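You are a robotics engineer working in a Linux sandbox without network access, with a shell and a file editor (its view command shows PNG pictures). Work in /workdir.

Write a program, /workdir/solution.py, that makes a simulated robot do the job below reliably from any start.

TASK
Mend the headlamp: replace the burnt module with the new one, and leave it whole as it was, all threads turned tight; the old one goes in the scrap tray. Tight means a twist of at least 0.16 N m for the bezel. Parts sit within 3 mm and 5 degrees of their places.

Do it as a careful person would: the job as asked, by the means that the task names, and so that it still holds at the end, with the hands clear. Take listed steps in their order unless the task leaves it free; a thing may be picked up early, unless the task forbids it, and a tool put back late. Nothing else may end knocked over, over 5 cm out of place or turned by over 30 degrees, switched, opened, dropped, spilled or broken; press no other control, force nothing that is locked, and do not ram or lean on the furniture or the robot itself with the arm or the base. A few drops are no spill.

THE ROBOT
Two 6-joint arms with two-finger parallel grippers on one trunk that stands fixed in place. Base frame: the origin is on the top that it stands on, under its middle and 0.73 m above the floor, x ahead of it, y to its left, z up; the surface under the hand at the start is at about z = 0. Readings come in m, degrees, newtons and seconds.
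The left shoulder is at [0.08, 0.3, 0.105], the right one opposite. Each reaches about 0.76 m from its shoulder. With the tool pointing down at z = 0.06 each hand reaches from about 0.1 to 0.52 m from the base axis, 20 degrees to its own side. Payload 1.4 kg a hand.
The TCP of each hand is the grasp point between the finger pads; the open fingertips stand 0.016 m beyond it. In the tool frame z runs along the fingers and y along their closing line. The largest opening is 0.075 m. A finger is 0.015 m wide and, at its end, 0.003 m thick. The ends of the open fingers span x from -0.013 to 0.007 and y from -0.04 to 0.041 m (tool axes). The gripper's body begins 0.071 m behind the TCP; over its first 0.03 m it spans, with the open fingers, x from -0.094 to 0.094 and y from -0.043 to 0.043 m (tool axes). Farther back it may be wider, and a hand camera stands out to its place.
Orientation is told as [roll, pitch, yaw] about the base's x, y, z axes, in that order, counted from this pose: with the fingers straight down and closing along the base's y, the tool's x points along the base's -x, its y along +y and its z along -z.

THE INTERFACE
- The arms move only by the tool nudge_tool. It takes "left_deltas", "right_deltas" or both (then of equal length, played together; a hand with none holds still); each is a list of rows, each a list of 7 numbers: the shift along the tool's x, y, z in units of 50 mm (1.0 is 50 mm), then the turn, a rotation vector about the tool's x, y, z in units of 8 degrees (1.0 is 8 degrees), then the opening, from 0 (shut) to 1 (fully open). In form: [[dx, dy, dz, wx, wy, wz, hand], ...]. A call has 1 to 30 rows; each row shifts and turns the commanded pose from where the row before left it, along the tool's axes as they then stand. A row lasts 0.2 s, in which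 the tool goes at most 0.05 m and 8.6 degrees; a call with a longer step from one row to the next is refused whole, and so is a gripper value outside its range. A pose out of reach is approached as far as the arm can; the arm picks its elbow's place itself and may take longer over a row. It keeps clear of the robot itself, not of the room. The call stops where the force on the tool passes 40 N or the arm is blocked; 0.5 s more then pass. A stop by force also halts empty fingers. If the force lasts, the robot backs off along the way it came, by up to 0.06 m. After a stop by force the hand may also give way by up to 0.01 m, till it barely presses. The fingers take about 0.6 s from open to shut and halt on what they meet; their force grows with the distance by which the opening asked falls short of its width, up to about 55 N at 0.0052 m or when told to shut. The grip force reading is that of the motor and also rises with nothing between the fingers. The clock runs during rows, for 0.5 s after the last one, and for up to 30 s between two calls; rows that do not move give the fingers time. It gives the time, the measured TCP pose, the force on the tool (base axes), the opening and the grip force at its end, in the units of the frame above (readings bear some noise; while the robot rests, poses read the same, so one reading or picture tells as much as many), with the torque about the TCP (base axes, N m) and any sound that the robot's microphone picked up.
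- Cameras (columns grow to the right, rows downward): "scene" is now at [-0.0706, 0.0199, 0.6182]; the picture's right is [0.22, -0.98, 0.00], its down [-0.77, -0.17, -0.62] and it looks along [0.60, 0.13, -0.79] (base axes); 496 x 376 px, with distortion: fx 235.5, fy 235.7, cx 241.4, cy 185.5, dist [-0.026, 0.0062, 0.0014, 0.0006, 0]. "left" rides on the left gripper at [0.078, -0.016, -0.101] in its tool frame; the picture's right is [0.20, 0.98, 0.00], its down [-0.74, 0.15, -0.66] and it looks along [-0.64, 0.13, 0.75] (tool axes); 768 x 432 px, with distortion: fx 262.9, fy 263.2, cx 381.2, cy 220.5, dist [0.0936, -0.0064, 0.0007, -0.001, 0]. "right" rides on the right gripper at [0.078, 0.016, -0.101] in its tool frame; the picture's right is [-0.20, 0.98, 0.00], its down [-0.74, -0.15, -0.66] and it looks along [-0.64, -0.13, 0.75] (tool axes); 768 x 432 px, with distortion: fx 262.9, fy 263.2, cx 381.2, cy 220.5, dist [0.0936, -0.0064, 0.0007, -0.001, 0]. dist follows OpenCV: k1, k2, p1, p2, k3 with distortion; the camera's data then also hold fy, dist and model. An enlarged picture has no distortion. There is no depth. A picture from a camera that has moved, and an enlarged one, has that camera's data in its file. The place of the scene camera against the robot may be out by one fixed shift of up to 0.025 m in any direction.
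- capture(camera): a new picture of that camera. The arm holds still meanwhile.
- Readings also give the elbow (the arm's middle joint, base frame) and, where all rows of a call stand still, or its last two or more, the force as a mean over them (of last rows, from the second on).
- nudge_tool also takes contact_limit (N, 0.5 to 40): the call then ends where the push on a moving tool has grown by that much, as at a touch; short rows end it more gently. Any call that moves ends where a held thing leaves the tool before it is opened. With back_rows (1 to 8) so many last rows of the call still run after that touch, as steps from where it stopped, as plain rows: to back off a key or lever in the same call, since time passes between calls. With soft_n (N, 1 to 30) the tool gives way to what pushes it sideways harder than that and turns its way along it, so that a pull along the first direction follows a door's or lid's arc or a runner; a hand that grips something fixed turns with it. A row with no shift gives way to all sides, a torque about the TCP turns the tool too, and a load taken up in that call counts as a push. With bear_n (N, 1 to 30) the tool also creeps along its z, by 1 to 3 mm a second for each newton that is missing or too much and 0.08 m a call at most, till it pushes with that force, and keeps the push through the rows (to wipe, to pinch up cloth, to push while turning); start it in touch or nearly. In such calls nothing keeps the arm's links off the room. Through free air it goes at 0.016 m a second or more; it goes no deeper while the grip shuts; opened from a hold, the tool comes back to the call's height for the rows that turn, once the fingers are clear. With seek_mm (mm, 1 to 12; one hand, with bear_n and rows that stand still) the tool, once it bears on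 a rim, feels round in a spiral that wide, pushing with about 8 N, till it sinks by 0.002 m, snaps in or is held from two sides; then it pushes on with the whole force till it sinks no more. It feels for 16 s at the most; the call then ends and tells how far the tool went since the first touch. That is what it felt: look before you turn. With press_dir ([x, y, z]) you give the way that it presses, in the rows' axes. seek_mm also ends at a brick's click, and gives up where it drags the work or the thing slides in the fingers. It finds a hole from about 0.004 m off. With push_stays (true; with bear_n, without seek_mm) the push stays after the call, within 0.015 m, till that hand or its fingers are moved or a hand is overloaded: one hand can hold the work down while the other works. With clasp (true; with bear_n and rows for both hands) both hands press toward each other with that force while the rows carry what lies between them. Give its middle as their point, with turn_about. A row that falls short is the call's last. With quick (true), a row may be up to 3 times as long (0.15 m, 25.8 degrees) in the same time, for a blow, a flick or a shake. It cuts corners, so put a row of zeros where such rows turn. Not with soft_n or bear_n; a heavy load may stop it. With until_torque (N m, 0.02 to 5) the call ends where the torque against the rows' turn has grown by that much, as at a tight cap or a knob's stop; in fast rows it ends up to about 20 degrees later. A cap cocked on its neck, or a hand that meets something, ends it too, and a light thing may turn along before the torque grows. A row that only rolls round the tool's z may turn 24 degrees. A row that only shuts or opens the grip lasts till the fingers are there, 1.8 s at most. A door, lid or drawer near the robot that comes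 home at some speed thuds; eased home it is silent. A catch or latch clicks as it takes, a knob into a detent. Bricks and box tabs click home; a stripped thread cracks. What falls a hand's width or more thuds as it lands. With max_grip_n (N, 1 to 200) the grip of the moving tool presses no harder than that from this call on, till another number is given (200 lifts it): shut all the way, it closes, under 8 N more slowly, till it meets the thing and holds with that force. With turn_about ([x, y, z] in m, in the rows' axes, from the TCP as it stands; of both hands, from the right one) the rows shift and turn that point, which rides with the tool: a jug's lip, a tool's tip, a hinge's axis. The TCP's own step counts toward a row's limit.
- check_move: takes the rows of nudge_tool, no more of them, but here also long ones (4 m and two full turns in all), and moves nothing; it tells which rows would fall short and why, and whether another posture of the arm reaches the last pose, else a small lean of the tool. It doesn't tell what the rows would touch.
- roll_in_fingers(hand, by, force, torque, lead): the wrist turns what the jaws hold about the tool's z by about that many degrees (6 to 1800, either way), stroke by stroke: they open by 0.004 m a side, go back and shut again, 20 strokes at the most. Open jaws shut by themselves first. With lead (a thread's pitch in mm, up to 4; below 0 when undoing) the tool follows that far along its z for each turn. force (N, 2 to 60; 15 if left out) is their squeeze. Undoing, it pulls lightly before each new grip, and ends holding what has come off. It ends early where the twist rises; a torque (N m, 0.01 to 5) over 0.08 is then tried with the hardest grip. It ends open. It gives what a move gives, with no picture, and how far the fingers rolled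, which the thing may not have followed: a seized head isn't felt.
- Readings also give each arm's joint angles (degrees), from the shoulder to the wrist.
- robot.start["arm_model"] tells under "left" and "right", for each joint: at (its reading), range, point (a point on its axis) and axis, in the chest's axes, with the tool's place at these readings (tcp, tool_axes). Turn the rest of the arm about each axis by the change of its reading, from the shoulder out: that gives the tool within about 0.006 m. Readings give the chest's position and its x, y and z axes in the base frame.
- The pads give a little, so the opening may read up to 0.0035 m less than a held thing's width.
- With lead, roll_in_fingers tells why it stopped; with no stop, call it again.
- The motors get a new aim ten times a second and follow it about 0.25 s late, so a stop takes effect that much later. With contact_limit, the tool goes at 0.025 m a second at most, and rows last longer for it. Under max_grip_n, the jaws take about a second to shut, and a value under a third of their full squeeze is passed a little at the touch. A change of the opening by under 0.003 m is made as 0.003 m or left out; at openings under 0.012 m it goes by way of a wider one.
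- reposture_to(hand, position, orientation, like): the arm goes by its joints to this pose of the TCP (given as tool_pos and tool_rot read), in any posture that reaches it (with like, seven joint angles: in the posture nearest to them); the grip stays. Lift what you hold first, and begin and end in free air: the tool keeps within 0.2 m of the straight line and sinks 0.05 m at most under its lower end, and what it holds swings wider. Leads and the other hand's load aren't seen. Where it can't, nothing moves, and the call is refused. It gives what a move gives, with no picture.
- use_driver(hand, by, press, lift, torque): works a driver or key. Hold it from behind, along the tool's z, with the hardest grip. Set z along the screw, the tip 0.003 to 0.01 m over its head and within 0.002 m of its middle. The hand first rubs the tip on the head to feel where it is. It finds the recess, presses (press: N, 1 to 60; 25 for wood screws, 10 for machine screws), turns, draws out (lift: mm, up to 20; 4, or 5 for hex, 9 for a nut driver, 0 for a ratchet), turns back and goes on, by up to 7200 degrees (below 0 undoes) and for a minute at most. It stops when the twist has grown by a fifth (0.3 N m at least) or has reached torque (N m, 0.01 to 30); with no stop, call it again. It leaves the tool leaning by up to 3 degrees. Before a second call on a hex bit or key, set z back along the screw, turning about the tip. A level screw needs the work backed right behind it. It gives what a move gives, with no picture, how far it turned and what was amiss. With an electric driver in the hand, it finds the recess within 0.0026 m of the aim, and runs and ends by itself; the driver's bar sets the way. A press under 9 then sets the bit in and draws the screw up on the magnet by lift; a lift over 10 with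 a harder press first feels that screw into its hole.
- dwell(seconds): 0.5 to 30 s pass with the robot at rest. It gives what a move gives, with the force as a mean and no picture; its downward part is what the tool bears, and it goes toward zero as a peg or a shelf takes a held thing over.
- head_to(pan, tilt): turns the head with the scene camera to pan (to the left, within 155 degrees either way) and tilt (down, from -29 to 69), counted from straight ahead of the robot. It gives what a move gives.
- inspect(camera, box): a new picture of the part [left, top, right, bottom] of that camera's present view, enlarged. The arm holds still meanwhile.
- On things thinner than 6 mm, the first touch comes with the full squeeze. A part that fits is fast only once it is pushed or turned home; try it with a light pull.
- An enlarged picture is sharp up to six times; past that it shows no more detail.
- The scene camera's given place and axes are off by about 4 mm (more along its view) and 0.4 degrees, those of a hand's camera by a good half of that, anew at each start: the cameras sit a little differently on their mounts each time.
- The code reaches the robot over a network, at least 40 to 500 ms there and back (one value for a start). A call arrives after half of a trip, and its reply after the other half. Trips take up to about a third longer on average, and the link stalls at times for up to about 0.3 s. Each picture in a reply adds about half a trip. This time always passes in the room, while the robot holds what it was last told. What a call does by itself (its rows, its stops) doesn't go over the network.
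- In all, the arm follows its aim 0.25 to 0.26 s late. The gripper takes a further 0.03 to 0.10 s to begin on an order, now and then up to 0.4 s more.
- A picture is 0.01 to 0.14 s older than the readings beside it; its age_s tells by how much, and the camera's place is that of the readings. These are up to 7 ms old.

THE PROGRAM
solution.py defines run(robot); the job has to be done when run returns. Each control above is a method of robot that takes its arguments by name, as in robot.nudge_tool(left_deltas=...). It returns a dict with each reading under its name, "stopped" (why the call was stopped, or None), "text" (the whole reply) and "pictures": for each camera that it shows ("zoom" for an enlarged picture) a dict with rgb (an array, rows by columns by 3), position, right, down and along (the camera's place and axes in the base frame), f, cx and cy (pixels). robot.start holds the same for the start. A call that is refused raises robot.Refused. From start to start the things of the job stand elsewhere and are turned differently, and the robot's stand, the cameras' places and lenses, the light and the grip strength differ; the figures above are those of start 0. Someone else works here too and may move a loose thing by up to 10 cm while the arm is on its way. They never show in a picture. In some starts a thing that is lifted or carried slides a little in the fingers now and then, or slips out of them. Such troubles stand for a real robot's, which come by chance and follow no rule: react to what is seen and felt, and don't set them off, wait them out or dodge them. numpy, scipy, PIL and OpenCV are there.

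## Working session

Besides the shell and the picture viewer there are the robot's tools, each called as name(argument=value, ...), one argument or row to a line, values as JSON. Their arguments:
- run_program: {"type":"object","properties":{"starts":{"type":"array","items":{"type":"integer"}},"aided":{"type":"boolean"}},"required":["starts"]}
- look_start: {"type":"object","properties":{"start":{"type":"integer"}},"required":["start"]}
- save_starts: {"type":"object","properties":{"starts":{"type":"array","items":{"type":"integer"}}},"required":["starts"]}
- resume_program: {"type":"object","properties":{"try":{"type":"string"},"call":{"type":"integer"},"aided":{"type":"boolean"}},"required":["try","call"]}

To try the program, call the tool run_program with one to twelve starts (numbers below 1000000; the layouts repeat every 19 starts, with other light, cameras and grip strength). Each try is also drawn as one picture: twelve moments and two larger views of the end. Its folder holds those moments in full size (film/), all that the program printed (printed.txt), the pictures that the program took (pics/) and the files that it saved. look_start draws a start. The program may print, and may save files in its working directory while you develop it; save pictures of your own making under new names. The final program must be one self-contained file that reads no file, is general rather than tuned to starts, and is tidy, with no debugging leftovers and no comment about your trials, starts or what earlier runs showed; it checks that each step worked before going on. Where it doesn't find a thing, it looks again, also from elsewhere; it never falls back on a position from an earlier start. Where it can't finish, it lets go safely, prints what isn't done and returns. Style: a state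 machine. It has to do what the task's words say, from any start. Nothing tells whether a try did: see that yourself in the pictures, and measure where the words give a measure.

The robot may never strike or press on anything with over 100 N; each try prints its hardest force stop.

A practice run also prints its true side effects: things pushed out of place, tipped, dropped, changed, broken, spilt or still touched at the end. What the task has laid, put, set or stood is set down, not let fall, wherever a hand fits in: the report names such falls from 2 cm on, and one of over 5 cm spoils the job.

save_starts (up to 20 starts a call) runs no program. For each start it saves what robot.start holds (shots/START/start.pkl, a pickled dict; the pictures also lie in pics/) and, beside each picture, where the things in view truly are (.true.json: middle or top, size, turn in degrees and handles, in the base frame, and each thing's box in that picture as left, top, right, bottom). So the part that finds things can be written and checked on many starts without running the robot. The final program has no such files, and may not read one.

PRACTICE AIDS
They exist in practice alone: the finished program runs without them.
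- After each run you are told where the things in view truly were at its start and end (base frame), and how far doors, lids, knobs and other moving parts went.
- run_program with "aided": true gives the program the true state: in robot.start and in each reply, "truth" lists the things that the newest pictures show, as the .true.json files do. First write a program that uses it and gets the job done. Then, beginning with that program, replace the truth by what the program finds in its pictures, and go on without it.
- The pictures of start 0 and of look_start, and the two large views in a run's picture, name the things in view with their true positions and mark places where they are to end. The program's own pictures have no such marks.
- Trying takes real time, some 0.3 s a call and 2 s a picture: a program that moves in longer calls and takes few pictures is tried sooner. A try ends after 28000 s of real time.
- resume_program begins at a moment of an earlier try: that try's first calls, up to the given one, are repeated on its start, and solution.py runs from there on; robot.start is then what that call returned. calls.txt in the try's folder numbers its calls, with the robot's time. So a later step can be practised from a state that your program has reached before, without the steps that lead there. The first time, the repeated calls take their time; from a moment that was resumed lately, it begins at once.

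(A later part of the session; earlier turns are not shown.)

```bash
cd /workdir && cat src/40_parts.py src/50_arm.py
```

```text
# ---------------------------------------------------------------- the round parts

# How freely a thing may sit: its likely tilt and rise, and the lowest and highest it is sought at.
Play = namedtuple("Play", "tilt rise low high")
FLAT = Play(0.01, 0.001, 0, 0)
STANDING = Play(0.01, 0.002, -0.003, 0.003)
PERCHED = Play(0.08, 0.005, -0.003, 0.01)
HELD = Play(0.08, 0.005, -0.016, 0.006)


class Shape:
    """A round part whose foot is its origin; sizes are given in millimetres.

    A ring is (radius, height, arc, outside): arc says whether all of it shows, its near side, or as much as does
    of a cylinder's end; outside is as in View.edges.
    A wall is (radius, lower height, upper height, outside) and gives the two sides of the outline.
    """

    def __init__(self, name, radius, height, rings, walls=()):
        self.name, self.radius, self.height = name, radius / 1000, height / 1000
        self.rings, self.walls = rings, walls

    def outline(self, pose, eye, count):
        """Outline seen from the eye, in the part's axes: points, (tangent, outward) pairs and polarity.

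        What is sunk in the lamp's neck is left out.
        """
        x, y, z = (eye - pose[:3, 3]) @ pose[:3, :3]
        limb = np.arccos(min(0.95, self.radius / max(np.hypot(x, y), 1e-6)))
        rows = []
        for radius, height, arc, outside in self.rings:
            half = np.pi if arc == "all" or arc == "end" and 1000 * z / height > 1 else limb
            steps = int(count * 2 * half * np.sqrt(radius / 15))
            rows += [(radius, height, half * ((2 * i + 1) / steps - 1), 0, *outside) for i in range(steps)]
        for radius, low, high, outside in self.walls:
            steps = max(2, int(count * (high - low) / 20))
            rows += [(radius, height, angle, 1, *outside)
                     for height in np.linspace(low, high, steps) for angle in (-limb, limb)]
        if self.radius < NECK_BORE and pose[2, 3] > BODY_TOP - 0.008:
            rows = [row for row in rows if pose[2, 3] + row[1] / 1000 > NECK_TOP]
        radius, height, angle, upright, *outside = np.transpose(rows)
        angle += np.arctan2(y, x)
        outward = np.stack([np.cos(angle), np.sin(angle), 0 * angle], 1)
        tangent = np.where(upright[:, None], UP, np.cross(UP, outward))
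        points = (radius[:, None] * outward + height[:, None] * UP) / 1000
        return points, np.stack([tangent, outward], 1), np.transpose(outside)

    def hull(self, pose):
        angles = np.linspace(0, 2 * np.pi, 24)
        return apply(pose, [(self.radius * np.cos(a), self.radius * np.sin(a), z)
                            for a in angles for z in (0, self.height)])

    def spot(self, view, pose, reach, play):
        """Tries the part all round the pose; returns up to three distinct poses with their support."""
        shifts = grid((reach, 0.001), (reach, 0.001), ((play.high - play.low) / 2, 0.001))
        shifts[:, 2] += (play.high + play.low) / 2
        points, ways, outside = self.outline(pose, view.pose[:3, 3], 5)
        points = apply(pose, points)
        pixels = view.project(points + shifts[:, None])
        support = view.support(pixels, view.normals(points, ways @ pose[:3, :3].T)[1], outside)
        middles, floor, best = pixels.mean(1), max(0.4, 0.8 * support.max()), []
        while len(best) < 3 and support.max() > floor:
            best.append((frame(origin=shifts[support.argmax()]) @ pose, support.max()))
            support[np.linalg.norm(middles - middles[support.argmax()], axis=1) < 3] = 0
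        return best

    def fit(self, view, pose, expected, play):
        """Draws the outline from the pose onto the edges; returns the new pose and the share that lies on them."""
        information = spread(play.tilt, play.tilt, 1e-3, 0.05, 0.05, play.rise)
        start = np.linalg.inv(expected) @ pose
        values = np.r_[turn_vector(start[:3, :3]), start[:3, 3]]
        for reach in np.maximum(2, view.pixels_per_metre(pose[:3, 3]) / 1000 * np.array([1.4, 1.1, 0.8, 0.5, 0.3])):
            pose = expected @ nudge_frame(values)
            points, ways, outside = self.outline(pose, view.pose[:3, 3], 14)
            pixels, normals = view.normals(apply(pose, points), ways @ pose[:3, :3].T)
            found, clear = view.edges(pixels, normals, reach, outside)
            values, _, miss = robust_fit(
                lambda x: np.sum((view.project(apply(expected @ nudge_frame(x), points)) - found) * normals, 1)[clear],
                values, np.zeros(6), information, reach / 2.5)
        shown = max(view.shows(pixels).sum(), 0.3 * len(pixels))
        return expected @ nudge_frame(values), np.sum(np.abs(miss) < reach / 2) / shown

    def refine(self, wide, close, spots, expected, play):
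        """The best fit in the close view, from spots in the wide one; of like fits, that nearest the expected."""
        def merit(fit):
            return fit[1] - 10 * np.linalg.norm(fit[0][:3, 3] - expected[:3, 3])

        best = max((self.fit(close, self.fit(wide, pose, expected, play)[0], expected, play) for pose, _ in spots),
                   key=merit, default=(None, 0))
        if spots and best[1] < 0.8:
            step = 0.0018 * unit(at_height(close.pose[:3, 3] - best[0][:3, 3], 0))
            best = max(best, *(self.fit(close, frame(origin=k * step) @ best[0], expected, play) for k in (-1, 1)),
                       key=merit)
        return best


class Part(Shape):
    """A shape that gets handled.

    A face is (radius, height, tones against the board's). The pads take the part at the height pads
    above its foot with the force squeeze. In the whole lamp its foot is seat above that of its base.
    """

    def __init__(self, *sizes, faces, pads, squeeze, base, seat, **outline):
        super().__init__(*sizes, **outline)
        self.pads, self.squeeze, self.base, self.seat = pads / 1000, squeeze, base, seat / 1000
        angles = np.linspace(0, 2 * np.pi, 6, endpoint=False)
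        self.face_points = np.array([(r * np.cos(a), r * np.sin(a), z) for r, z, _ in faces for a in angles]) / 1000
        self.face_tones = np.repeat([tones for _, _, tones in faces], len(angles), 0)

    def postures(self, foot):
        """The poses in which the part may rest on that place."""
        return [frame(origin=foot)]

    def judge(self, views, foot):
        """The pose near the foot that best suits all the views, and the share of its outline that lies on edges."""
        def trial(posture):
            spots = [(self.spot(view, posture, 0.008, FLAT) or [(posture, 0)])[0][0] for view in views]
            shares = np.array([self.fit(view, spot, spot, FLAT)[1] for view, spot in zip(views, spots)])
            return np.average(spots, 0, shares + 0.01), shares.mean()

        return max(map(trial, self.postures(foot)), key=lambda fit: fit[1])

    def unlikeness(self, view, feet, axes=np.eye(3)):
        """How far the colours are from those of the part with its foot at each of these places, from 0 to 1."""
        pixels = view.project(feet[:, None] + self.face_points @ axes.T)
        miss = np.sum(((view.sample(view.tones, pixels) - view.board_tones - self.face_tones) / TONE_DOUBT) ** 2, -1)
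        return np.where(view.shows(pixels), miss / (miss + 3), 1).mean(1)

    def likely_feet(self, view, feet):
        """Those of the feet at which the colours best suit the part."""
        unlikeness, best = self.unlikeness(view, feet), []
        while len(best) < 4 and unlikeness.min() < 0.6:
            best.append(feet[unlikeness.argmin()])
            unlikeness[np.linalg.norm(feet - best[-1], axis=1) < self.radius] = 1
        return best


class Toppled(Part):
    """A part on its side or on its head, seen as a plain cylinder of the given tones; its origin is its middle."""

    def __init__(self, part, tones):
        radius, half = 1000 * part.radius, 500 * part.height
        super().__init__("toppled " + part.name, radius, 2 * half,
                         rings=[(radius, -half, "end", ANY), (radius, half, "end", ANY)],
                         walls=[(radius, 1 - half, half - 1, ANY)],
                         faces=[(radius / 2, radius, tones)], pads=0, squeeze=0, base=None, seat=0)
        self.part = part

    def middle(self, tilt):
        """Height of the middle when the part touches down with its axis so many degrees from the vertical."""
        return self.radius * np.sin(np.radians(tilt)) + self.height / 2 * abs(np.cos(np.radians(tilt)))

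    def postures(self, foot):
        """On its head, on the rim and dome of its head, and on its side with either end for the top."""
        return [frame(turn(np.radians(heading) * UP) @ turn([0, np.radians(tilt), 0]), foot + self.middle(tilt) * UP)
                for tilt, headings in ((180, [0]), (162, range(0, 360, 45)), (90, range(0, 180, 10)))
                for heading in headings]

    def top_way(self, views, pose):
        """Which way the top of the part on its side points: the end that shows best is the top or like the wall."""
        view, axes = max(itertools.product(views, (pose[:3, :3], pose[:3, :3] @ FINGERS_DOWN)),
                         key=lambda pair: (pair[0].pose - pose)[:3, 3] @ pair[1][:, 2])
        end = pose[None, :3, 3] + self.height / 2 * axes[:, 2]
        as_top = self.part.unlikeness(view, end - self.height * axes[:, 2], axes)
        as_wall = self.unlikeness(view, end - self.radius * axes[:, 2], axes)
        return axes[:, 2] * np.sign(as_wall - as_top)


NECK = Shape("neck", 19, 7, [(19.0, 0, "near", REDDER), (17.7, 6.9, "near", ANY), (13.6, 6.95, "all", BRIGHTER)])
NECK_SIDE = Shape("neck's side", 19, 7, NECK.rings[:2])
REFLECTOR_FOOT = Shape("reflector's foot", 17.7, 23, [(17.65, 0, "near", ANY)])
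OLD_MODULE = Part("burnt module", 12.2, 18,
                  rings=[(12.1, 16.35, "all", ANY), (9.65, 17.4, "all", ANY), (12.1, 0, "near", ANY)],
                  walls=[(12.1, 2, 15, ANY)],
                  faces=[(6, 17.4, (-0.85, 0.27, 0.05)), (11, 17, (-0.75, 0.17, -0.04))],
                  pads=14.5, squeeze=15, base=NECK, seat=0)
NEW_MODULE = Part("new module", 12.2, 18,
                  rings=[(12.1, 16.35, "all", ANY), (9.7, 17.4, "all", REDDER), (12.1, 0, "near", ANY)],
                  walls=[(12.15, 2, 15, ANY)],
                  faces=[(1, 19, (0.35, 0.19, 0.5)), (6.5, 17.4, (0.55, 0.11, -0.04))],
                  pads=14.5, squeeze=15, base=NECK, seat=0)
OPTICS = Part("reflector and lens", 17.7, 32.3,
              rings=[(17.65, 32.3, "all", DARKER), (17.75, 23.4, "near", ANY), (17.65, 0, "near", ANY)],
              walls=[(17.7, 2, 22, ANY)],
              faces=[(5, 32, (0.35, 0.01, -0.09)), (14, 32, (0.3, 0.02, -0.09))],
              pads=9, squeeze=15, base=NECK, seat=12)
REFLECTOR = Part("reflector", 17.7, 23.2,
                 rings=[(17.7, 23.2, "all", ANY), (15.15, 23.2, "all", ANY)],
                 faces=[(16.5, 23.2, (-0.35, 0.13, -0.04)), (11, 23.2, (-0.45, 0.09, -0.09))],
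                 pads=9, squeeze=15, base=NECK, seat=12)
LENS = Part("lens", 17.7, 15.6,
            rings=[(17.65, 15.6, "all", DARKER), (17.7, 6.6, "near", DARKER)],
            faces=[(5, 15.6, (0.35, 0.01, -0.09)), (14, 15.6, (0.3, 0.02, -0.09))],
            pads=12, squeeze=15, base=REFLECTOR, seat=17)
BEZEL = Part("bezel", 23.6, 48.8,
             rings=[(23.6, 0, "near", ANY), (14.65, 48.8, "all", ANY), (22.25, 48.6, "all", ANY)],
             walls=[(23.65, 3, 40, ANY)],
             faces=[(8, 48.8, (-1.5, 0.1, -0.04)), (18.5, 48.8, (-0.9, 0.08, -0.12))],
             pads=18, squeeze=22, base=NECK, seat=5)
TOPPLED = {part: Toppled(part, tones) for part, tones in (
    (OLD_MODULE, (-1.0, 0.15, -0.05)), (NEW_MODULE, (-0.2, 0.6, 0.33)), (OPTICS, (-0.3, 0.14, -0.04)),
    (REFLECTOR, (-0.3, 0.14, -0.04)), (LENS, (0.3, 0.02, -0.09)), (BEZEL, (-1.1, 0.08, -0.1)))}


def find_patch(view, redness, yellowness, z):
    """Middle and sides of the largest patch on or near the board whose colour lies in the given ranges, or None."""
    _, red, yellow = np.moveaxis(view.tones - view.board_tones, -1, 0)
    mask = (redness[0] < red) & (red < redness[1]) & (yellowness[0] < yellow) & (yellow < yellowness[1])
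    mask = cv2.morphologyEx(mask.astype(np.uint8), cv2.MORPH_OPEN, np.ones((3, 3)))
    if len(rows) < 40:
        return None
    points = view.on_plane(view.rays(np.c_[columns, rows].astype(float)), z)[:, :2]
    points = points[np.all(np.abs(points) < BOARD_HALF + [0.04, 0.12], 1)]
    if len(points) < 40:
        return None
    points = points[np.linalg.norm(points - np.median(points, 0), axis=1) < 0.08]
    if len(points) < 40:
        return None
    middle, sides, _ = cv2.minAreaRect(points.astype(np.float32))
    return np.array(middle), np.sort(sides)


def find_lamp(view):
    """Foot of the lamp's neck, roughly, or None."""
    patch = find_patch(view, (0.62, 1.1), (0.2, 1.0), BODY_TOP - 0.005)
    return at_height(patch[0], BODY_TOP) if patch and 0.03 < patch[1][0] and patch[1][1] < 0.1 else None


def find_tray(view):
    """Middle of the scrap tray's floor, or None unless all of it is seen."""
    patch = find_patch(view, (0.9, 3.0), (-0.3, 0.2), TRAY_FLOOR + 0.007)
    return at_height(patch[0], TRAY_FLOOR) if patch and np.abs(patch[1] - TRAY_SIDES - 0.008).max() < 0.02 else None


def stays_behind(lamp, before, after):
    """Whether the lamp's orange body kept its place in the world, not in the picture, while the hand rose."""
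    points = lamp + grid((0.04, 0.001), (0.04, 0.001), (0, 1)) - 0.003 * UP
    points = points[before.shows(before.project(points)) & after.shows(after.project(points))]

    def orange(view, projector):
        return np.clip(view.sample(view.tones, projector.project(points))[:, 1] - before.board_tones[1], 0.35, 0.6)

    first = orange(before, before)
    return np.abs(orange(after, after) - first).sum() < np.abs(orange(after, before) - first).sum()


# ---------------------------------------------------------------- the arms

class Trouble(Exception):
    """A step did not turn out as it should."""


def hold_for(pads, lean):
    """Tool pose in the axes of an upright part that the pads take so high over its foot."""
    return frame(turn([0, -np.radians(lean), 0]) @ FINGERS_DOWN, pads * UP) @ frame(origin=-PADS)


class Arm:
    """One arm with its gripper and camera.

    It is steered by the foot of an upright part that it holds or is about to take: hold is the tool's pose
    in that part's axes, and spin (degrees) turns the hand clockwise from the line out of the shoulder.
    """

    FRICTION = np.radians([0.2, 0.7, 0.55, 0.4, 0.25, 0.35])
    SHAKE = np.outer([2.2, -1.9, 1.6, -1.4, 1.25, -1.1, 1.0, -0.9, 0.8, -0.7, 0], FRICTION * [1, 1, -1, 1, 1, 1])

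    def __init__(self, robot, side, base):
        self.robot, self.side = robot, side
        self.chain = Chain(robot.start, side)
        self.calibration = Calibration(self.chain, base)
        self.shoulder = apply(base, self.chain.points[0])
        self.outward = base[:3, 1] * (1 if side == "left" else -1)
        self.ahead = base[:3, 0]
        self.read(robot.start)
        self.command = self.goal = self.angles
        self.opening, self.part = 1.0, None
        self.hold, self.spin = frame(FINGERS_DOWN), 0
        view = View(robot.start["pictures"][side])
        self.told_mount = np.linalg.inv(self.chain.forward(self.angles)) @ view.told
        self.mount = find_mount(view, side, self.told_mount)

    def read(self, reply):
        reading = {key[len(self.side) + 1:]: value for key, value in reply.items() if key.startswith(self.side + "_")}
        axes = Rotation.from_euler("xyz", reading["tool_rot"], degrees=True).as_matrix() @ FINGERS_DOWN
        rough = np.radians(reading["joint angles"])[self.chain.joints]
        self.angles = self.chain.inverse(frame(axes, reading["tool_pos"]), rough)
        self.width, self.twist = reading["gripper_width"], reading["ft_torque"][2]

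    @property
    def tool(self):
        return self.calibration.tool(self.angles)

    @property
    def held(self):
        """Pose of the part that the hand holds or aims at."""
        return self.tool @ np.linalg.inv(self.hold)

    @property
    def tips(self):
        """Height of the fingertips over that part's foot."""
        return apply(self.hold, PADS + 0.004 * UP)[2]

    def bearing(self, point):
        return np.arctan2(point[1] - self.shoulder[1], point[0] - self.shoulder[0])

    def stand(self, point, spin):
        return frame(turn((self.bearing(point) - np.radians(spin)) * UP), point)

    def margin(self, point, spin, hold):
        """Degrees left to the nearest joint limit in that pose; below zero, by how much the tool must lean."""
        goal = self.stand(point, spin) @ hold
        seed = np.r_[self.bearing(point), self.chain.home[1:5], -np.radians(spin)]
        seed[[0, 5]] *= self.chain.axes[[0, 5], 2]
        angles, (low, high) = self.calibration.angles(goal, seed), self.calibration.bounds()
        room = np.minimum(angles - low, high - angles) * [1, 1, 0.4, 1, 1, 1]
        lean = turn_vector(goal[:3, :3].T @ self.calibration.tool(angles)[:3, :3])
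        return np.degrees(room.min() - np.linalg.norm(lean))

    def send(self, rows, **options):
        try:
            reply = self.robot.nudge_tool(**{self.side + "_deltas": rows}, **options)
        except self.robot.Refused as refusal:
            raise Trouble(f"a move was refused ({refusal})")
        self.read(reply)
        if reply["stopped"]:
            self.command = self.goal = self.angles
            raise Trouble(f"the {self.side} arm stopped ({reply['stopped']})")

    def play(self, commands):
        """Commands the joint angles one after the other, a row each."""
        low, high = self.calibration.bounds()
        rows, angles = [], self.command
        for target in np.clip(commands, low - 0.007, high + 0.007):
            whole = np.linalg.inv(self.chain.forward(angles)) @ self.chain.forward(target)
            pieces = 1 + int(max(np.linalg.norm(whole[:3, 3]) / 0.047,
                                 np.degrees(np.linalg.norm(turn_vector(whole[:3, :3]))) / 8.3))
            poses = [self.chain.forward(between) for between in np.linspace(angles, target, pieces + 1)]
            for before, after in zip(poses, poses[1:]):
                step = np.linalg.inv(before) @ after
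                rows.append(np.r_[step[:3, 3] / 0.05, np.degrees(turn_vector(step[:3, :3])) / 8, self.opening].tolist())
            angles = target
        for first in range(0, len(rows), 30):
            self.send(rows[first:first + 30])
        self.command = angles
        if self.part and not self.holds(self.part):
            raise Trouble(f"the {self.part.name} left the fingers")

    def follow(self, poses):
        """Moves the tool through the poses, leading each joint by its friction."""
        path = [self.goal]
        for pose in poses:
            path.append(self.calibration.angles(pose, path[-1]))
        self.play(path[1:] + self.FRICTION * np.clip(np.diff(path, axis=0) / np.radians(0.08), -1, 1))
        self.goal = path[-1]

    def move(self, point, spin=None, step=0.025, swing=6.5):
        """Takes the part's foot straight to the point, by at most step metres and swing degrees a row."""
        self.spin = self.spin if spin is None else spin
        start = self.calibration.tool(self.goal) @ np.linalg.inv(self.hold)
        origin = start[:3, 3]
        first_spin = (np.degrees(self.bearing(origin) - np.arctan2(start[1, 0], start[0, 0])) + 180) % 360 - 180
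        tilt = turn_vector(self.stand(origin, first_spin)[:3, :3].T @ start[:3, :3])
        rows = 1 + int(max(np.linalg.norm(point - origin) / step, abs(self.spin - first_spin) / swing,
                           np.degrees(np.linalg.norm(tilt)) / swing))
        self.follow([self.stand(origin + (point - origin) * t, first_spin + (self.spin - first_spin) * t)
                     @ frame(turn(tilt * (1 - t))) @ self.hold for t in np.arange(1, rows + 1) / rows])

    def shake(self, point):
        """Comes to rest on the point with a fading shake, which frees the joints from their friction."""
        goal = self.calibration.angles(self.stand(point, self.spin) @ self.hold, self.goal)
        self.play(goal + self.SHAKE)
        self.goal = goal

    def settle(self, point):
        """Comes to rest on a point in free air; what it misses by shows how far the command has crept."""
        self.shake(point)
        self.command = self.command + 0.4 * (self.angles - self.command)

    def rise(self, z, step=0.012):
        if self.held[2, 3] < z - 0.002:
            self.move(at_height(self.held[:3, 3], z), step=step)

    def holds(self, part):
        return abs(self.width - 2 * part.radius + 0.0013) < 0.002

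    def open(self, width=OPEN_WIDTH):
        self.opening, self.part = min(1.0, width / OPEN_WIDTH), None
        self.send([[0, 0, 0, 0, 0, 0, self.opening]])

    def close(self, part, squeeze=None):
        width, self.opening = self.width, 0.0
        self.send([[0, 0, 0, 0, 0, 0, 0.0]], max_grip_n=squeeze or part.squeeze)
        if not self.holds(part):
            self.open(width)
            raise Trouble(f"the fingers did not close on the {part.name}")
        self.part = part

    def placed(self, picture):
        """The view of a picture from this hand's camera, with the fingers marked."""
        view, tool = View(picture), self.tool
        view.pose = tool @ self.mount
        for corners in finger_corners(self.side, self.width):
            view.hide(apply(tool, [*corners[2:], [0.008, corners[2, 1], -0.05]]), 0.0005)
        return view

    def look(self):
        """A wide view, from which the arm also learns where it truly is."""
        picture = self.robot.capture(camera=self.side)["pictures"][self.side]
        bare = View(picture)
        if self.mount is None:
            self.mount = find_mount(bare, self.side, self.told_mount)
            if self.mount is None:
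                raise Trouble(f"the {self.side} fingers cannot be made out")
        self.sure = self.calibration.learn(bare, self.angles, self.mount)
        return self.placed(picture)

    def close_up(self, wide, points):
        box = wide.box_round(points)
        return self.placed(self.robot.inspect(camera=self.side, box=box)["pictures"]["zoom"])

    def measure(self, wide, *sought):
        """Poses of shapes, each given with its expected pose, how far aside it may be and its play; None if unseen.

        Earlier shapes may cover later ones. Those that stand at a known height refine the calibration.
        """
        tool, close, poses = self.tool, None, []
        for shape, expected, reach, play in sought:
            spots = shape.spot(wide, expected, reach, play)
            if spots and close is None:
                hulls = [other.hull(pose) for other, pose, *_ in sought[1:]]
                close = self.close_up(wide, np.vstack([shape.hull(spots[0][0]), *hulls]))
            pose, share = shape.refine(wide, close, spots, expected, play)
            poses.append(np.linalg.inv(tool) @ pose if share > 0.58 else None)
            if share > 0.75 and play is STANDING and expected[2, 3] in (0, BOARD_TOP, BODY_TOP):
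                doubt = 0.025 * np.sum(wide.local(pose[:3, 3]) ** 2)
                self.calibration.learn_height(self.angles, poses[-1][:3, 3], expected[2, 3], doubt)
            for view in filter(None, (wide, close)):
                view.hide(shape.hull(expected if poses[-1] is None else pose), 0.0005)
        return [None if pose is None else self.tool @ pose for pose in poses]
```

```bash
cd /workdir && sed -n 1,340p src/60_job.py
```

```text
# ---------------------------------------------------------------- the job

class Step(Enum):
    SURVEY = "find the things"
    RIGHT = "stand up what has toppled"
    UNSCREW = "unscrew the bezel"
    PARK_BEZEL = "take off the bezel"
    JOIN_OPTICS = "put the lens back on the reflector"
    PARK_OPTICS = "take off the reflector and lens"
    SCRAP_OLD = "put the burnt module in the scrap tray"
    FIT_NEW = "put in the new module"
    FIT_OPTICS = "put back the reflector and lens"
    FIT_BEZEL = "put back the bezel"
    TIGHTEN = "screw the bezel tight"
    WITHDRAW = "draw the hands clear"
    DONE = "finish"
    RECOVER = "free the hands"


# Points just off the gripper's underside and the sloping backs of its fingers, in tool axes.
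HAND = np.vstack([grid((0.094, 0.0235), (0.075, 0.025), (0, 1)) - 0.066 * UP,
                  *(np.linspace([-0.015, 0.03 * y, 0.008], [-0.09, 0.06 * y, -0.062], 5) for y in (-1, 0, 1))])
STROKE = 100
SPINS = (0, -30, 30, -60, 60, -90, 90, -STROKE, STROKE)
BACK_TURN = 30
THREAD = 1150
PITCH = 0.0015
BEZEL_HOME = 0.0433
LOOSE_GRIP = 5
TUMBLE = 33
TRIES = 4
SETBACKS = 8


def tilt_of(pose):
    return float(np.degrees(np.arccos(np.clip(pose[2, 2], -1, 1))))


class Job:
    """The state machine, with all that is known of the things.

    feet tells where the lamp's neck is and where each part is that is not being carried, toppled which of
    them do not stand upright, tops which way their tops were last turned, vacated where a part was last
    lifted from, and wound by how many degrees the bezel may still be screwed on.
    """

    def __init__(self, robot):
        self.robot = robot
        self.arms = []
        self.scene = self.tray = self.vacated = None
        self.feet, self.toppled, self.tops, self.wound = {}, set(), {}, THREAD
        self.step, self.done = Step.SURVEY, set()
        self.setbacks, self.tried = Counter(), Counter()

    # -- what is where

    @property
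    def lamp(self):
        return self.feet[NECK]

    def seat_of(self, part):
        return self.feet[part.base] + part.seat * UP

    def over_seat(self, part, point):
        return part.base in self.feet and distance(point, self.feet[part.base]) < 0.012

    def mounted(self, part):
        return part in self.feet and self.over_seat(part, self.feet[part])

    def in_tray(self, points):
        return np.linalg.norm((points - self.tray)[..., :2], axis=-1) < TRAY_SIDES[0] / 2

    def ground(self, points):
        """The points moved down or up onto the board, the bench beside it or the tray's floor."""
        on_board = np.all(np.abs(points[..., :2]) < BOARD_HALF + 0.005, -1)
        heights = np.where(self.in_tray(points), TRAY_FLOOR, BOARD_TOP * on_board)
        return np.concatenate([points[..., :2], heights[..., None]], -1)

    def skyline(self):
        """Height at which things pass over all that stands on the board."""
        tops = [foot[2] + part.height for part, foot in self.feet.items()]
        return 0.008 + max(tops, default=BEZEL_HOME + BEZEL.height)

    def obstacles(self, part):
        """All things but the part as posts, each a top and a radius: other parts, the tray, the cradle, the strap."""
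        posts = [(foot + other.height * UP, other.radius) for other, foot in self.feet.items() if other is not part]
        posts += [(at_height(self.tray, TRAY_RIM), 0.057), (self.lamp, 0.05)]
        return posts + [(at_height(self.lamp + [0, y, 0], STRAP_TOP), 0.02) for y in np.arange(-5, 6) * 0.03]

    # -- seeing

    def overview(self):
        """An enlarged view of the board from the scene camera."""
        box = self.scene.box_round(grid(*[(half + 0.05, 2 * half + 0.1) for half in BOARD_HALF], (0, 1)))
        view = View(self.robot.inspect(camera="scene", box=box)["pictures"]["zoom"])
        view.pose = self.scene.pose
        return view

    def views(self):
        """Views of the board from above and then from nearby."""
        for arm in self.arms:
            self.rest(arm)
        yield self.overview()
        for arm in self.arms:
            for spin in (0, 60, -60):
                yield self.look_over_board(arm, spin)

    def find(self, views, part, shape):
        """Notes where the part rests free in that shape, short of the leaflet; False if no view shows it.

        Of like matches, that nearer its last place is taken.
        """
        places = self.ground(grid((BOARD_HALF[0] + 0.1, 0.002), (BOARD_HALF[1] + 0.1, 0.002), (0, 1)))
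        places = places[places[:, 0] < BOARD_HALF[0] + 0.02]
        for other, foot in self.feet.items():
            if other is not part:
                taken = 0.04 if other is NECK else other.radius + part.radius / 2
                places = places[np.linalg.norm((places - foot)[:, :2], axis=1) > taken]
        matches = []
        for view in views:
            for posture in itertools.chain(*map(shape.postures, shape.likely_feet(view, places))):
                for pose, support in shape.spot(view, posture, 0.005, FLAT):
                    foot = self.ground(pose[:3, 3])
                    if support > 0.55 and shape.unlikeness(view, foot[None]) < 0.6:
                        matches.append((support - 0.5 * distance(foot, self.feet.get(part, foot)), foot))
        if matches:
            self.feet[part] = max(matches, key=lambda match: match[0])[1]
        return bool(matches)

    def search(self, arm, part):
        """Finds a part that is not where it was, first from where the hand is."""
        self.toppled.discard(part)
        if part is OPTICS:
            self.check_joined(arm)
        views = []
        for view in itertools.chain([arm.look()], self.views()):
            if self.find([view], part, part):
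                return
            views.append(view)
        if not self.find(views, part, TOPPLED[part]):
            raise Trouble(f"the {part.name} is nowhere to be seen")
        if part is not OLD_MODULE or not self.in_tray(self.feet[part]):
            self.toppled.add(part)
        raise Trouble(f"the {part.name} has toppled")

    def study(self, part):
        """Pose of a toppled part with z toward its top. From one side alone, its postures can look alike."""
        arm, shape, views = self.use(self.nearer(self.feet[part])), TOPPLED[part], []
        for spin in (-90, -30, 30, 90):
            self.travel(arm, self.feet[part], spin, hold_for(part.radius, 0))
            views.append(arm.look())
        pose, share = shape.judge(views, self.feet[part])
        if share < max(0.45, part.judge(views, self.feet[part])[1]):
            self.search(arm, part)
            raise Trouble(f"the {part.name} does not lie as it seemed to")
        self.feet[part] = self.ground(pose[:3, 3])
        reverse = tilt_of(pose) < 135 and pose[:3, 2] @ self.tops.get(part, shape.top_way(views, pose)) < 0
        return pose @ frame(FINGERS_DOWN) if reverse else pose

    def sight(self, arm, part, reach):
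        """Foot of a part that stands near where it was last seen, or None. A bare neck shows where to look."""
        foot, mounted = self.feet[part], self.mounted(part)
        guesses = [(foot, reach, STANDING), (foot, reach, PERCHED)][:1 + mounted]
        if mounted and part.base is NECK and part is not BEZEL:
            neck, = arm.measure(arm.look(), (NECK_SIDE, frame(origin=self.lamp), max(reach, 0.008), STANDING))
            if neck is not None:
                self.feet[NECK] = at_height(neck[:3, 3], BODY_TOP)
                guesses[0] = (self.seat_of(part), 0.002, STANDING)
        for guess, reach, play in guesses:
            pose, = arm.measure(arm.look(), (part, frame(origin=guess), reach, play))
            if pose is not None:
                self.feet[part] = pose[:3, 3] if mounted else at_height(pose[:3, 3], foot[2])
                return pose[:3, 3]
        return None

    def regard(self, arm, *more):
        """Notes how the part sits in the fingers, and measures more shapes in the same view."""
        pose, *poses = arm.measure(arm.look(), (arm.part, arm.held, 0.005, HELD), *more)
        if pose is None:
            raise Trouble(f"the {arm.part.name} has shifted in the fingers")
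        arm.hold = np.linalg.inv(pose) @ arm.tool
        return poses

    def check_reflector(self, arm):
        """The fingers close on the reflector and the lens alike, so they cannot feel the reflector's loss."""
        if arm.part is OPTICS:
            close = arm.close_up(arm.look(), OPTICS.hull(arm.held))
            if REFLECTOR_FOOT.fit(close, arm.held, arm.held, FLAT)[1] < 0.55:
                raise Trouble("the reflector is not seen under the lens")

    def check_joined(self, arm):
        """Looks whether the reflector or the lens stands alone where the two were thought to be."""
        foot = self.feet[OPTICS]
        for half, other, guess in ((REFLECTOR, LENS, self.ground(foot)), (LENS, REFLECTOR, self.vacated)):
            pose, = arm.measure(arm.look(), (half, frame(origin=foot), 0.018, STANDING))
            if pose is not None:
                del self.feet[OPTICS]
                self.feet.update({half: at_height(pose[:3, 3], foot[2]), other: guess})
                raise Trouble("the lens has come off the reflector")

    def seek_tray(self, arm):
        """Looks for the tray from the hand, from the head and from farther back."""
        def views():
            yield arm.look()
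            yield self.overview()
            self.travel(arm, self.lamp + 0.1 * unit(at_height(arm.shoulder - self.lamp, 0)) + 0.08 * UP, 0)
            yield arm.look()
            yield self.overview()

        for tray in map(find_tray, views()):
            if tray is not None:
                return tray
        raise Trouble("the tray is not seen")

    # -- moving

    def nearer(self, point):
        return min(self.arms, key=lambda arm: distance(arm.shoulder, point))

    def clear_height(self, arm):
        """Height of the foot at which the fingertips, and a part between them, pass over everything."""
        lowest = min(0, arm.tips) if arm.part else arm.tips
        return self.skyline() + 0.005 - lowest

    def travel(self, arm, point, spin, hold=None):
        arm.rise(self.clear_height(arm))
        if hold is not None:
            arm.hold = hold
        arm.move(at_height(point, max(point[2], self.clear_height(arm))), spin)

    def rest(self, arm):
        point = at_height(arm.shoulder + 0.24 * arm.ahead + 0.09 * arm.outward, 0.15)
        if distance(arm.tool[:3, 3], point) > 0.03:
            self.travel(arm, point, 0, frame(FINGERS_DOWN))

    def use(self, arm):
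        for other in self.arms:
            if other is not arm:
                self.rest(other)
        return arm

    def look_over_board(self, arm, spin):
        way = unit(at_height(-arm.shoulder, 0))
        self.travel(self.use(arm), at_height(arm.shoulder + 0.26 * way, 0.17), spin, frame(FINGERS_DOWN))
        return arm.look()

    # -- planning

    def crowding(self, part, pose, hold):
        """How far the open fingers and the back of the hand would stand into other things."""
        fingers = apply(pose, [[0, y * (part.radius + 0.022), 0] for y in (-1, 1)])
        points = np.vstack([fingers, apply(pose @ hold, HAND)])
        depths = [np.minimum(radius - np.linalg.norm((points - top)[:, :2], axis=1), top[2] - points[:, 2])
                  for top, radius in self.obstacles(part) if distance(top, pose[:3, 3]) > radius]
        return sum(depth.max(initial=0) for depth in depths)

    def best_spin(self, arm, part, foot, hold, spins=SPINS):
        """Merit and spin for handling the part at that place; a spin that has failed counts less."""
        on_lamp = distance(foot, self.lamp) < 0.012
        high = at_height(foot, max(self.skyline(), foot[2] + part.height + 0.008))
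        back = BACK_TURN if on_lamp and part is BEZEL else 0

        def merit(spin):
            reach = min(6, arm.margin(foot, spin, hold), arm.margin(high, spin - back, hold))
            crowding = 0 if on_lamp else self.crowding(part, arm.stand(foot, spin), hold)
            return reach - abs(spin) / 100 - 200 * crowding - self.tried[arm, spin]

        return max((merit(spin), spin) for spin in spins)

    def plan(self, part, goal):
        """The arm, its hold and its spin that best bring the part to the goal."""
        options = []
        for arm in self.arms:
            for lean in (0, 10, 18, 25):
                hold = hold_for(part.pads, lean)
                (here, spin), (there, _) = (self.best_spin(arm, part, foot, hold) for foot in (self.feet[part], goal))
                way = 3 * distance(arm.shoulder, goal) + distance(arm.tool[:3, 3], self.lamp)
                options.append((min(here, there) + 0.2 * max(here, there) - lean / 15 - way, arm, hold, spin))
        merit, *choice = max(options, key=lambda option: option[0])
        if merit < -8:
            raise Trouble(f"the {part.name} is out of reach")
        return choice

    def plan_tumble(self, part, pose):
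        """The arm, its spin, and its leans before and after, with which it best turns a toppled part's top upward."""
        foot, options = self.feet[part], []
        for arm, way, lean in itertools.product(self.arms, (1, -1), (TUMBLE, TUMBLE / 2, 0)):
            across = (np.degrees(arm.bearing(foot) - np.arctan2(way * pose[1, 2], way * pose[0, 2]))) % 360 - 180
            hold = hold_for(pose[2, 3] - foot[2], way * lean)
            merit, spin = self.best_spin(arm, part, foot, hold, SPINS if tilt_of(pose) > 175 else [across])
            options.append((merit + lean / 15 - 3 * distance(arm.shoulder, foot), arm, spin, way * lean, -way * TUMBLE))
        return max(options, key=lambda option: option[0])[1:]

    def free_spots(self, part, arm, *shunned):
        """Places on the board, first the roomy ones between the lamp and the arm's shoulder."""
        circles = self.obstacles(part) + [(place, 0.025) for place in shunned]

        def merit(spot):
            room = min(distance(spot, place) - radius for place, radius in circles) - part.radius
            return 10 * min(room, 0.035) - abs(distance(spot, arm.shoulder) - 0.27) - distance(spot, self.lamp)

        spots = grid((BOARD_HALF[0] - 0.0365, 0.0155), (BOARD_HALF[1] - 0.0405, 0.02), (0, 1))
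        return sorted(self.ground(spots), key=merit, reverse=True)

    # -- taking

    def hover(self, arm, part, hold, spin):
        """Brings the open fingers over the part; False if it has turned up elsewhere."""
        self.travel(self.use(arm), self.feet[part], spin, hold)
        arm.open(2 * part.radius + 0.028)
        if self.sight(arm, part, 0.018) is not None:
            return True
        self.tried[arm, spin] += 1
        self.search(arm, part)
        return False

    def approach(self, part, goal):
        """Returns the arm that can bring the part to the goal, with its open fingers over the part."""
        for _ in range(TRIES):
            arm, hold, spin = self.plan(part, goal)
            if self.hover(arm, part, hold, spin):
                return arm
        if not self.mounted(part):
            self.toppled.add(part)
        raise Trouble(f"the {part.name} does not stand as it seemed to")

    def reach_round(self, arm, part):
        arm.move(at_height(self.feet[part], arm.held[2, 3]))
        arm.move(self.feet[part], step=0.008)

    def close_on(self, arm, part, squeeze=None):
        """Centres the open fingers on the part, which is nearly between them, and shuts them."""
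        for _ in range(3):
            arm.settle(self.feet[part])
            foot = self.sight(arm, part, 0.004)
            if foot is None:
                self.tried[arm, arm.spin] += 1
                raise Trouble(f"the {part.name} is not between the fingers")
            if np.linalg.norm(arm.held[:3, 3] - foot) < 0.0018:
                break
```

```bash
cd /workdir && sed -n 340,660p src/60_job.py
```

```text
                break
        arm.close(part, squeeze)

    def twist_off(self, arm):
        """Draws the bezel out of the thread's start with a short turn back, and sees that the lamp stays behind."""
        foot, spin, views = arm.held[:3, 3], arm.spin - BACK_TURN, []
        for rise in (0.004, 0.01):
            arm.move(foot + rise * UP, spin, step=0.002, swing=4)
            views.append(arm.look())
            views[-1].hide(BEZEL.hull(arm.held), 0.002)
        if not stays_behind(self.lamp, *views):
            arm.move(foot, step=0.002)
            self.feet[BEZEL], self.wound = foot, 4 * STROKE
            raise Trouble("the lamp comes up with the bezel")

    def lift(self, arm):
        foot = arm.held[:3, 3]
        if arm.part is BEZEL and self.over_seat(BEZEL, foot) and foot[2] < NECK_TOP + 0.003:
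            self.twist_off(arm)
        arm.rise(self.clear_height(arm), step=0.008)

    def pick_up(self, part, goal):
        """Lifts the part clear with the arm that can bring it to the goal, and returns that arm."""
        arm = self.approach(part, goal)
        self.reach_round(arm, part)
        self.close_on(arm, part)
        self.vacated = self.feet.pop(part)
        for _ in range(TRIES):
            self.lift(arm)
            self.regard(arm)
            self.check_reflector(arm)
            if arm.held[2, 3] > self.skyline():
                return arm
        raise Trouble(f"the {part.name} does not come up")

    # -- putting

    def carry(self, arm, foot):
        self.travel(arm, foot, self.best_spin(arm, arm.part, foot, arm.hold)[1])

    def let_go(self, arm, foot):
        """Opens the fingers and draws back; returns where the part is then seen to stand, or None."""
        part = arm.part
        self.feet[part] = foot
        arm.open(2 * part.radius + 0.016)
        arm.rise(self.clear_height(arm))
        return self.sight(arm, part, 0.008)

    def set_down(self, arm, foot):
        part = arm.part
        arm.move(foot + 0.014 * UP, step=0.012)
        self.regard(arm)
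        arm.move(foot + 0.006 * UP)
        arm.move(foot - 0.0015 * UP, step=0.002)
        if self.let_go(arm, foot) is None:
            self.search(arm, part)

    def stand_aside(self, arm):
        """Stands the part on the board however low it hangs: on landing it slides up in a loosened grip."""
        part, hold = arm.part, arm.hold
        foot = self.free_spots(part, arm, self.vacated)[0]
        self.lift(arm)
        arm.hold = frame(origin=(part.height - arm.tips) * UP) @ hold
        self.carry(arm, foot)
        arm.move(foot + 0.005 * UP, step=0.012)
        arm.hold = hold
        arm.close(part, LOOSE_GRIP)
        arm.move(foot + (0.003 - arm.tips) * UP, step=0.003)
        if self.let_go(arm, foot) is None:
            self.search(arm, part)

    def park(self, part):
        arm = self.pick_up(part, self.free_spots(part, self.nearer(self.lamp))[0])
        foot = self.free_spots(part, arm)[0]
        self.carry(arm, foot)
        self.set_down(arm, foot)

    def line_up(self, arm, hover, slack):
        """Holds the part so high right over its seat."""
        part = arm.part
        for _ in range(5):
            arm.settle(self.seat_of(part) + hover * UP)
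            foot = self.feet[part.base]
            pose, = self.regard(arm, (NECK_SIDE if part is BEZEL else part.base, frame(origin=foot), 0.005, STANDING))
            if pose is not None:
                self.feet[part.base] = at_height(pose[:3, 3], foot[2])
            if distance(arm.held[:3, 3], self.seat_of(part)) < slack and tilt_of(arm.held) < 1.2:
                return

    def seated(self, arm, proud):
        self.regard(arm)
        return arm.held[2, 3] < self.seat_of(arm.part)[2] + proud

    def fit(self, part, hover, slack, proud):
        """Brings the part over its seat and lowers it from the hover height.

        It may be off the middle by slack beforehand, and over its seat by proud afterwards.
        """
        arm = self.pick_up(part, self.seat_of(part))
        for _ in range(TRIES):
            self.carry(arm, self.seat_of(part))
            arm.move(self.seat_of(part) + hover * UP, step=0.005)
            self.line_up(arm, hover, slack)
            self.check_reflector(arm)
            pressed = self.seat_of(part) - 0.002 * UP
            arm.move(pressed, step=0.003)
            if self.seated(arm, proud):
                break
            arm.shake(pressed)
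            if self.seated(arm, proud):
                break
            self.tried[arm, arm.spin] += 1
            self.lift(arm)
        else:
            raise Trouble(f"the {part.name} does not go onto its seat")
        foot = self.let_go(arm, self.seat_of(part))
        if foot is None or foot[2] > self.seat_of(part)[2] + proud + 0.0003:
            raise Trouble(f"the {part.name} does not sit right")

    # -- screwing

    def begin_strokes(self, spin):
        """Puts the open fingers of the better placed arm round the bezel on the lamp."""
        arm = min(self.arms, key=lambda arm: distance(arm.shoulder, self.lamp)
                  + 0.02 * distance(arm.tool[:3, 3], self.lamp))
        if not self.hover(arm, BEZEL, hold_for(BEZEL.pads, 0), spin):
            self.done.discard(Step.FIT_BEZEL)
            raise Trouble("the bezel is not on the lamp")
        self.reach_round(arm, BEZEL)
        return arm

    def wind_on(self, arm, twists):
        """One stroke of screwing, in ever finer steps as the twist grows; True if it ends on the bezel's stop."""
        foot, load, loaded = self.feet[BEZEL], 0, 0
        while arm.spin < STROKE:
            angle = 2 if load > 0.15 else 6 if load > 0.07 else 20
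            arm.move(foot - PITCH * (arm.spin + angle + STROKE) / 360 * UP, min(STROKE, arm.spin + angle))
            twists.append(arm.twist)
            load = arm.twist - np.median(twists[:20])
            loaded += angle * (load > 0.15)
            if load > 0.28 or loaded > 36:
                return True
        return False

    # -- the steps

    def survey(self):
        if not self.arms:
            self.scene = View(self.robot.start["pictures"]["scene"])
            base = find_board(self.scene)
            for pan in (0, 20, -20):
                if base is None:
                    self.robot.head_to(pan=pan, tilt=50)
                    self.scene = View(self.robot.capture(camera="scene")["pictures"]["scene"])
                    base = find_board(self.scene)
            if base is None:
                raise Trouble("the board is not seen")
            self.arms = [Arm(self.robot, side, base) for side in ("left", "right")]
        for view in itertools.chain([self.scene], self.views()):
            lamp, self.tray = find_lamp(view), find_tray(view)
            if lamp is not None and self.tray is not None:
                break
        else:
            raise Trouble("the lamp or the tray is not seen")
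        self.feet = {NECK: lamp, BEZEL: at_height(lamp, BEZEL_HOME)}
        for arm in sorted(self.arms, key=lambda arm: -distance(arm.shoulder, lamp)):
            for spin in (-50, 50, 0):
                self.look_over_board(arm, spin)
            if not arm.sure:
                raise Trouble(f"the {arm.side} hand does not see the board")
            if self.sight(arm, BEZEL, 0.02) is None:
                raise Trouble("the bezel is not seen")
        self.feet[NECK] = at_height(self.feet[BEZEL], BODY_TOP)
        self.feet.update({part: self.seat_of(part) for part in (OLD_MODULE, OPTICS)})
        self.search(arm, NEW_MODULE)

    def right(self):
        """Turns a toppled part on by about a quarter and sets it down where there is room for the next."""
        part = next(iter(self.toppled))
        pose = self.study(part)
        arm, spin, before, after = self.plan_tumble(part, pose)
        pads = pose[2, 3] - self.feet[part][2]
        self.travel(self.use(arm), self.feet[part], spin, hold_for(pads, before))
        arm.open(2 * part.radius + 0.028)
        self.reach_round(arm, part)
        arm.look()
        arm.settle(self.feet[part])
        arm.close(part)
        top = pose[:3, 2] @ arm.tool[:3, :3]
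        self.vacated = self.feet.pop(part)
        self.toppled.remove(part)
        self.lift(arm)
        hold = hold_for(pads, after)
        (_, spin), spot = max(((self.best_spin(arm, part, spot, hold, (70, -70)), spot)
                               for spot in self.free_spots(part, arm)[:60]), key=lambda option: option[0])
        self.travel(arm, spot, spin)
        self.travel(arm, spot, spin, hold)
        foot = spot + (TOPPLED[part].middle(tilt_of(pose) - abs(after - before)) - pads) * UP
        arm.move(foot + 0.01 * UP, step=0.012)
        arm.move(foot - 0.001 * UP, step=0.002)
        self.feet[part], self.tops[part] = spot, arm.tool[:3, :3] @ top
        arm.open(2 * part.radius + 0.016)
        self.travel(arm, spot, spin, hold_for(pads, 0))
        if self.sight(arm, part, 0.018) is None:
            self.search(arm, part)

    def unscrew(self):
        arm = self.begin_strokes(STROKE)
        while self.wound > 0:
            arm.move(self.feet[BEZEL], STROKE)
            self.close_on(arm, BEZEL, 30)
            arm.move(self.feet[BEZEL], -STROKE)
            self.wound -= 2 * STROKE
            arm.open()

    def park_bezel(self):
        self.park(BEZEL)

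    def join_optics(self):
        self.approach(REFLECTOR, self.feet[REFLECTOR])
        self.fit(LENS, hover=0.014, slack=0.0012, proud=0.002)
        del self.feet[LENS]
        self.feet[OPTICS] = self.feet.pop(REFLECTOR)

    def park_optics(self):
        self.park(OPTICS)

    def scrap_old(self):
        arm = self.pick_up(OLD_MODULE, self.tray)
        for _ in range(TRIES):
            self.carry(arm, self.tray)
            self.tray = self.seek_tray(arm)
            if distance(arm.held[:3, 3], self.tray) < 0.008:
                return self.set_down(arm, self.tray)
        raise Trouble("the hand does not get over the tray")

    def fit_new(self):
        self.fit(NEW_MODULE, hover=0.015, slack=0.0015, proud=0.0025)

    def fit_optics(self):
        self.fit(OPTICS, hover=0.015, slack=0.0012, proud=0.0025)

    def fit_bezel(self):
        self.fit(BEZEL, hover=0.045, slack=0.001, proud=0.0012)

    def tighten(self):
        arm, twists = self.begin_strokes(-STROKE), []
        self.wound = THREAD
        for _ in range(9):
            arm.move(self.feet[BEZEL], -STROKE)
            self.close_on(arm, BEZEL)
            stiff = self.wind_on(arm, twists)
            arm.open()
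            if stiff:
                foot = self.sight(arm, BEZEL, 0.004)
                if foot is not None and foot[2] < BEZEL_HOME + 0.0015:
                    return
                break
        self.done.discard(Step.FIT_BEZEL)
        raise Trouble("the bezel does not screw home")

    def withdraw(self):
        for arm in self.arms:
            self.rest(arm)

    def recover(self):
        """Stands aside what a hand still carries; what has slipped out is first sought under the hand."""
        for arm in self.arms:
            part, below = arm.part, arm.held[:3, 3]
            if part and part not in self.feet and arm.holds(part):
                self.stand_aside(arm)
                continue
            if part and part not in self.feet:
                self.feet[part] = self.seat_of(part) if self.over_seat(part, below) else self.ground(below)
            if part:
                arm.open(2 * part.radius + 0.016)
            arm.rise(self.clear_height(arm))

    # -- the order of the steps

    def steps_left(self):
        """Taking apart is due while the parts are in the way; the other steps until they are done."""
        due = {Step.RIGHT: bool(self.toppled),
               Step.UNSCREW: self.mounted(BEZEL) and self.wound > 0 and Step.FIT_BEZEL not in self.done,
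               Step.PARK_BEZEL: self.mounted(BEZEL) and self.mounted(OLD_MODULE),
               Step.JOIN_OPTICS: REFLECTOR in self.feet,
               Step.PARK_OPTICS: self.mounted(OPTICS) and self.mounted(OLD_MODULE),
               Step.SCRAP_OLD: OLD_MODULE not in self.feet or not self.in_tray(self.feet[OLD_MODULE]),
               Step.RECOVER: False}
        return [step for step in Step if due.get(step, step not in self.done)]

    def run(self):
        while self.step is not Step.DONE:
            try:
                getattr(self, self.step.name.lower())()
                self.done.add(self.step)
                if self.step is not Step.RECOVER:
                    self.tried.clear()
                if self.step is self.steps_left()[0]:
                    raise Trouble("it has not come about")
                self.step = self.steps_left()[0]
            except Trouble as trouble:
                print(f"Trying to {self.step.value}: {trouble}.")
                self.setbacks[self.step] += 1
                if self.setbacks[self.step] > SETBACKS:
                    return self.give_up()
                self.step = Step.RECOVER
        print("The headlamp is mended and the burnt module is in the scrap tray.")

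    def give_up(self):
        with suppress(Trouble):
            self.recover()
        for arm in self.arms:
            with suppress(Trouble):
                arm.open()
                self.rest(arm)
        print("Not done: " + "; ".join(step.value for step in self.steps_left()[:-1]) + ".")


def run(robot):
    Job(robot).run()
```

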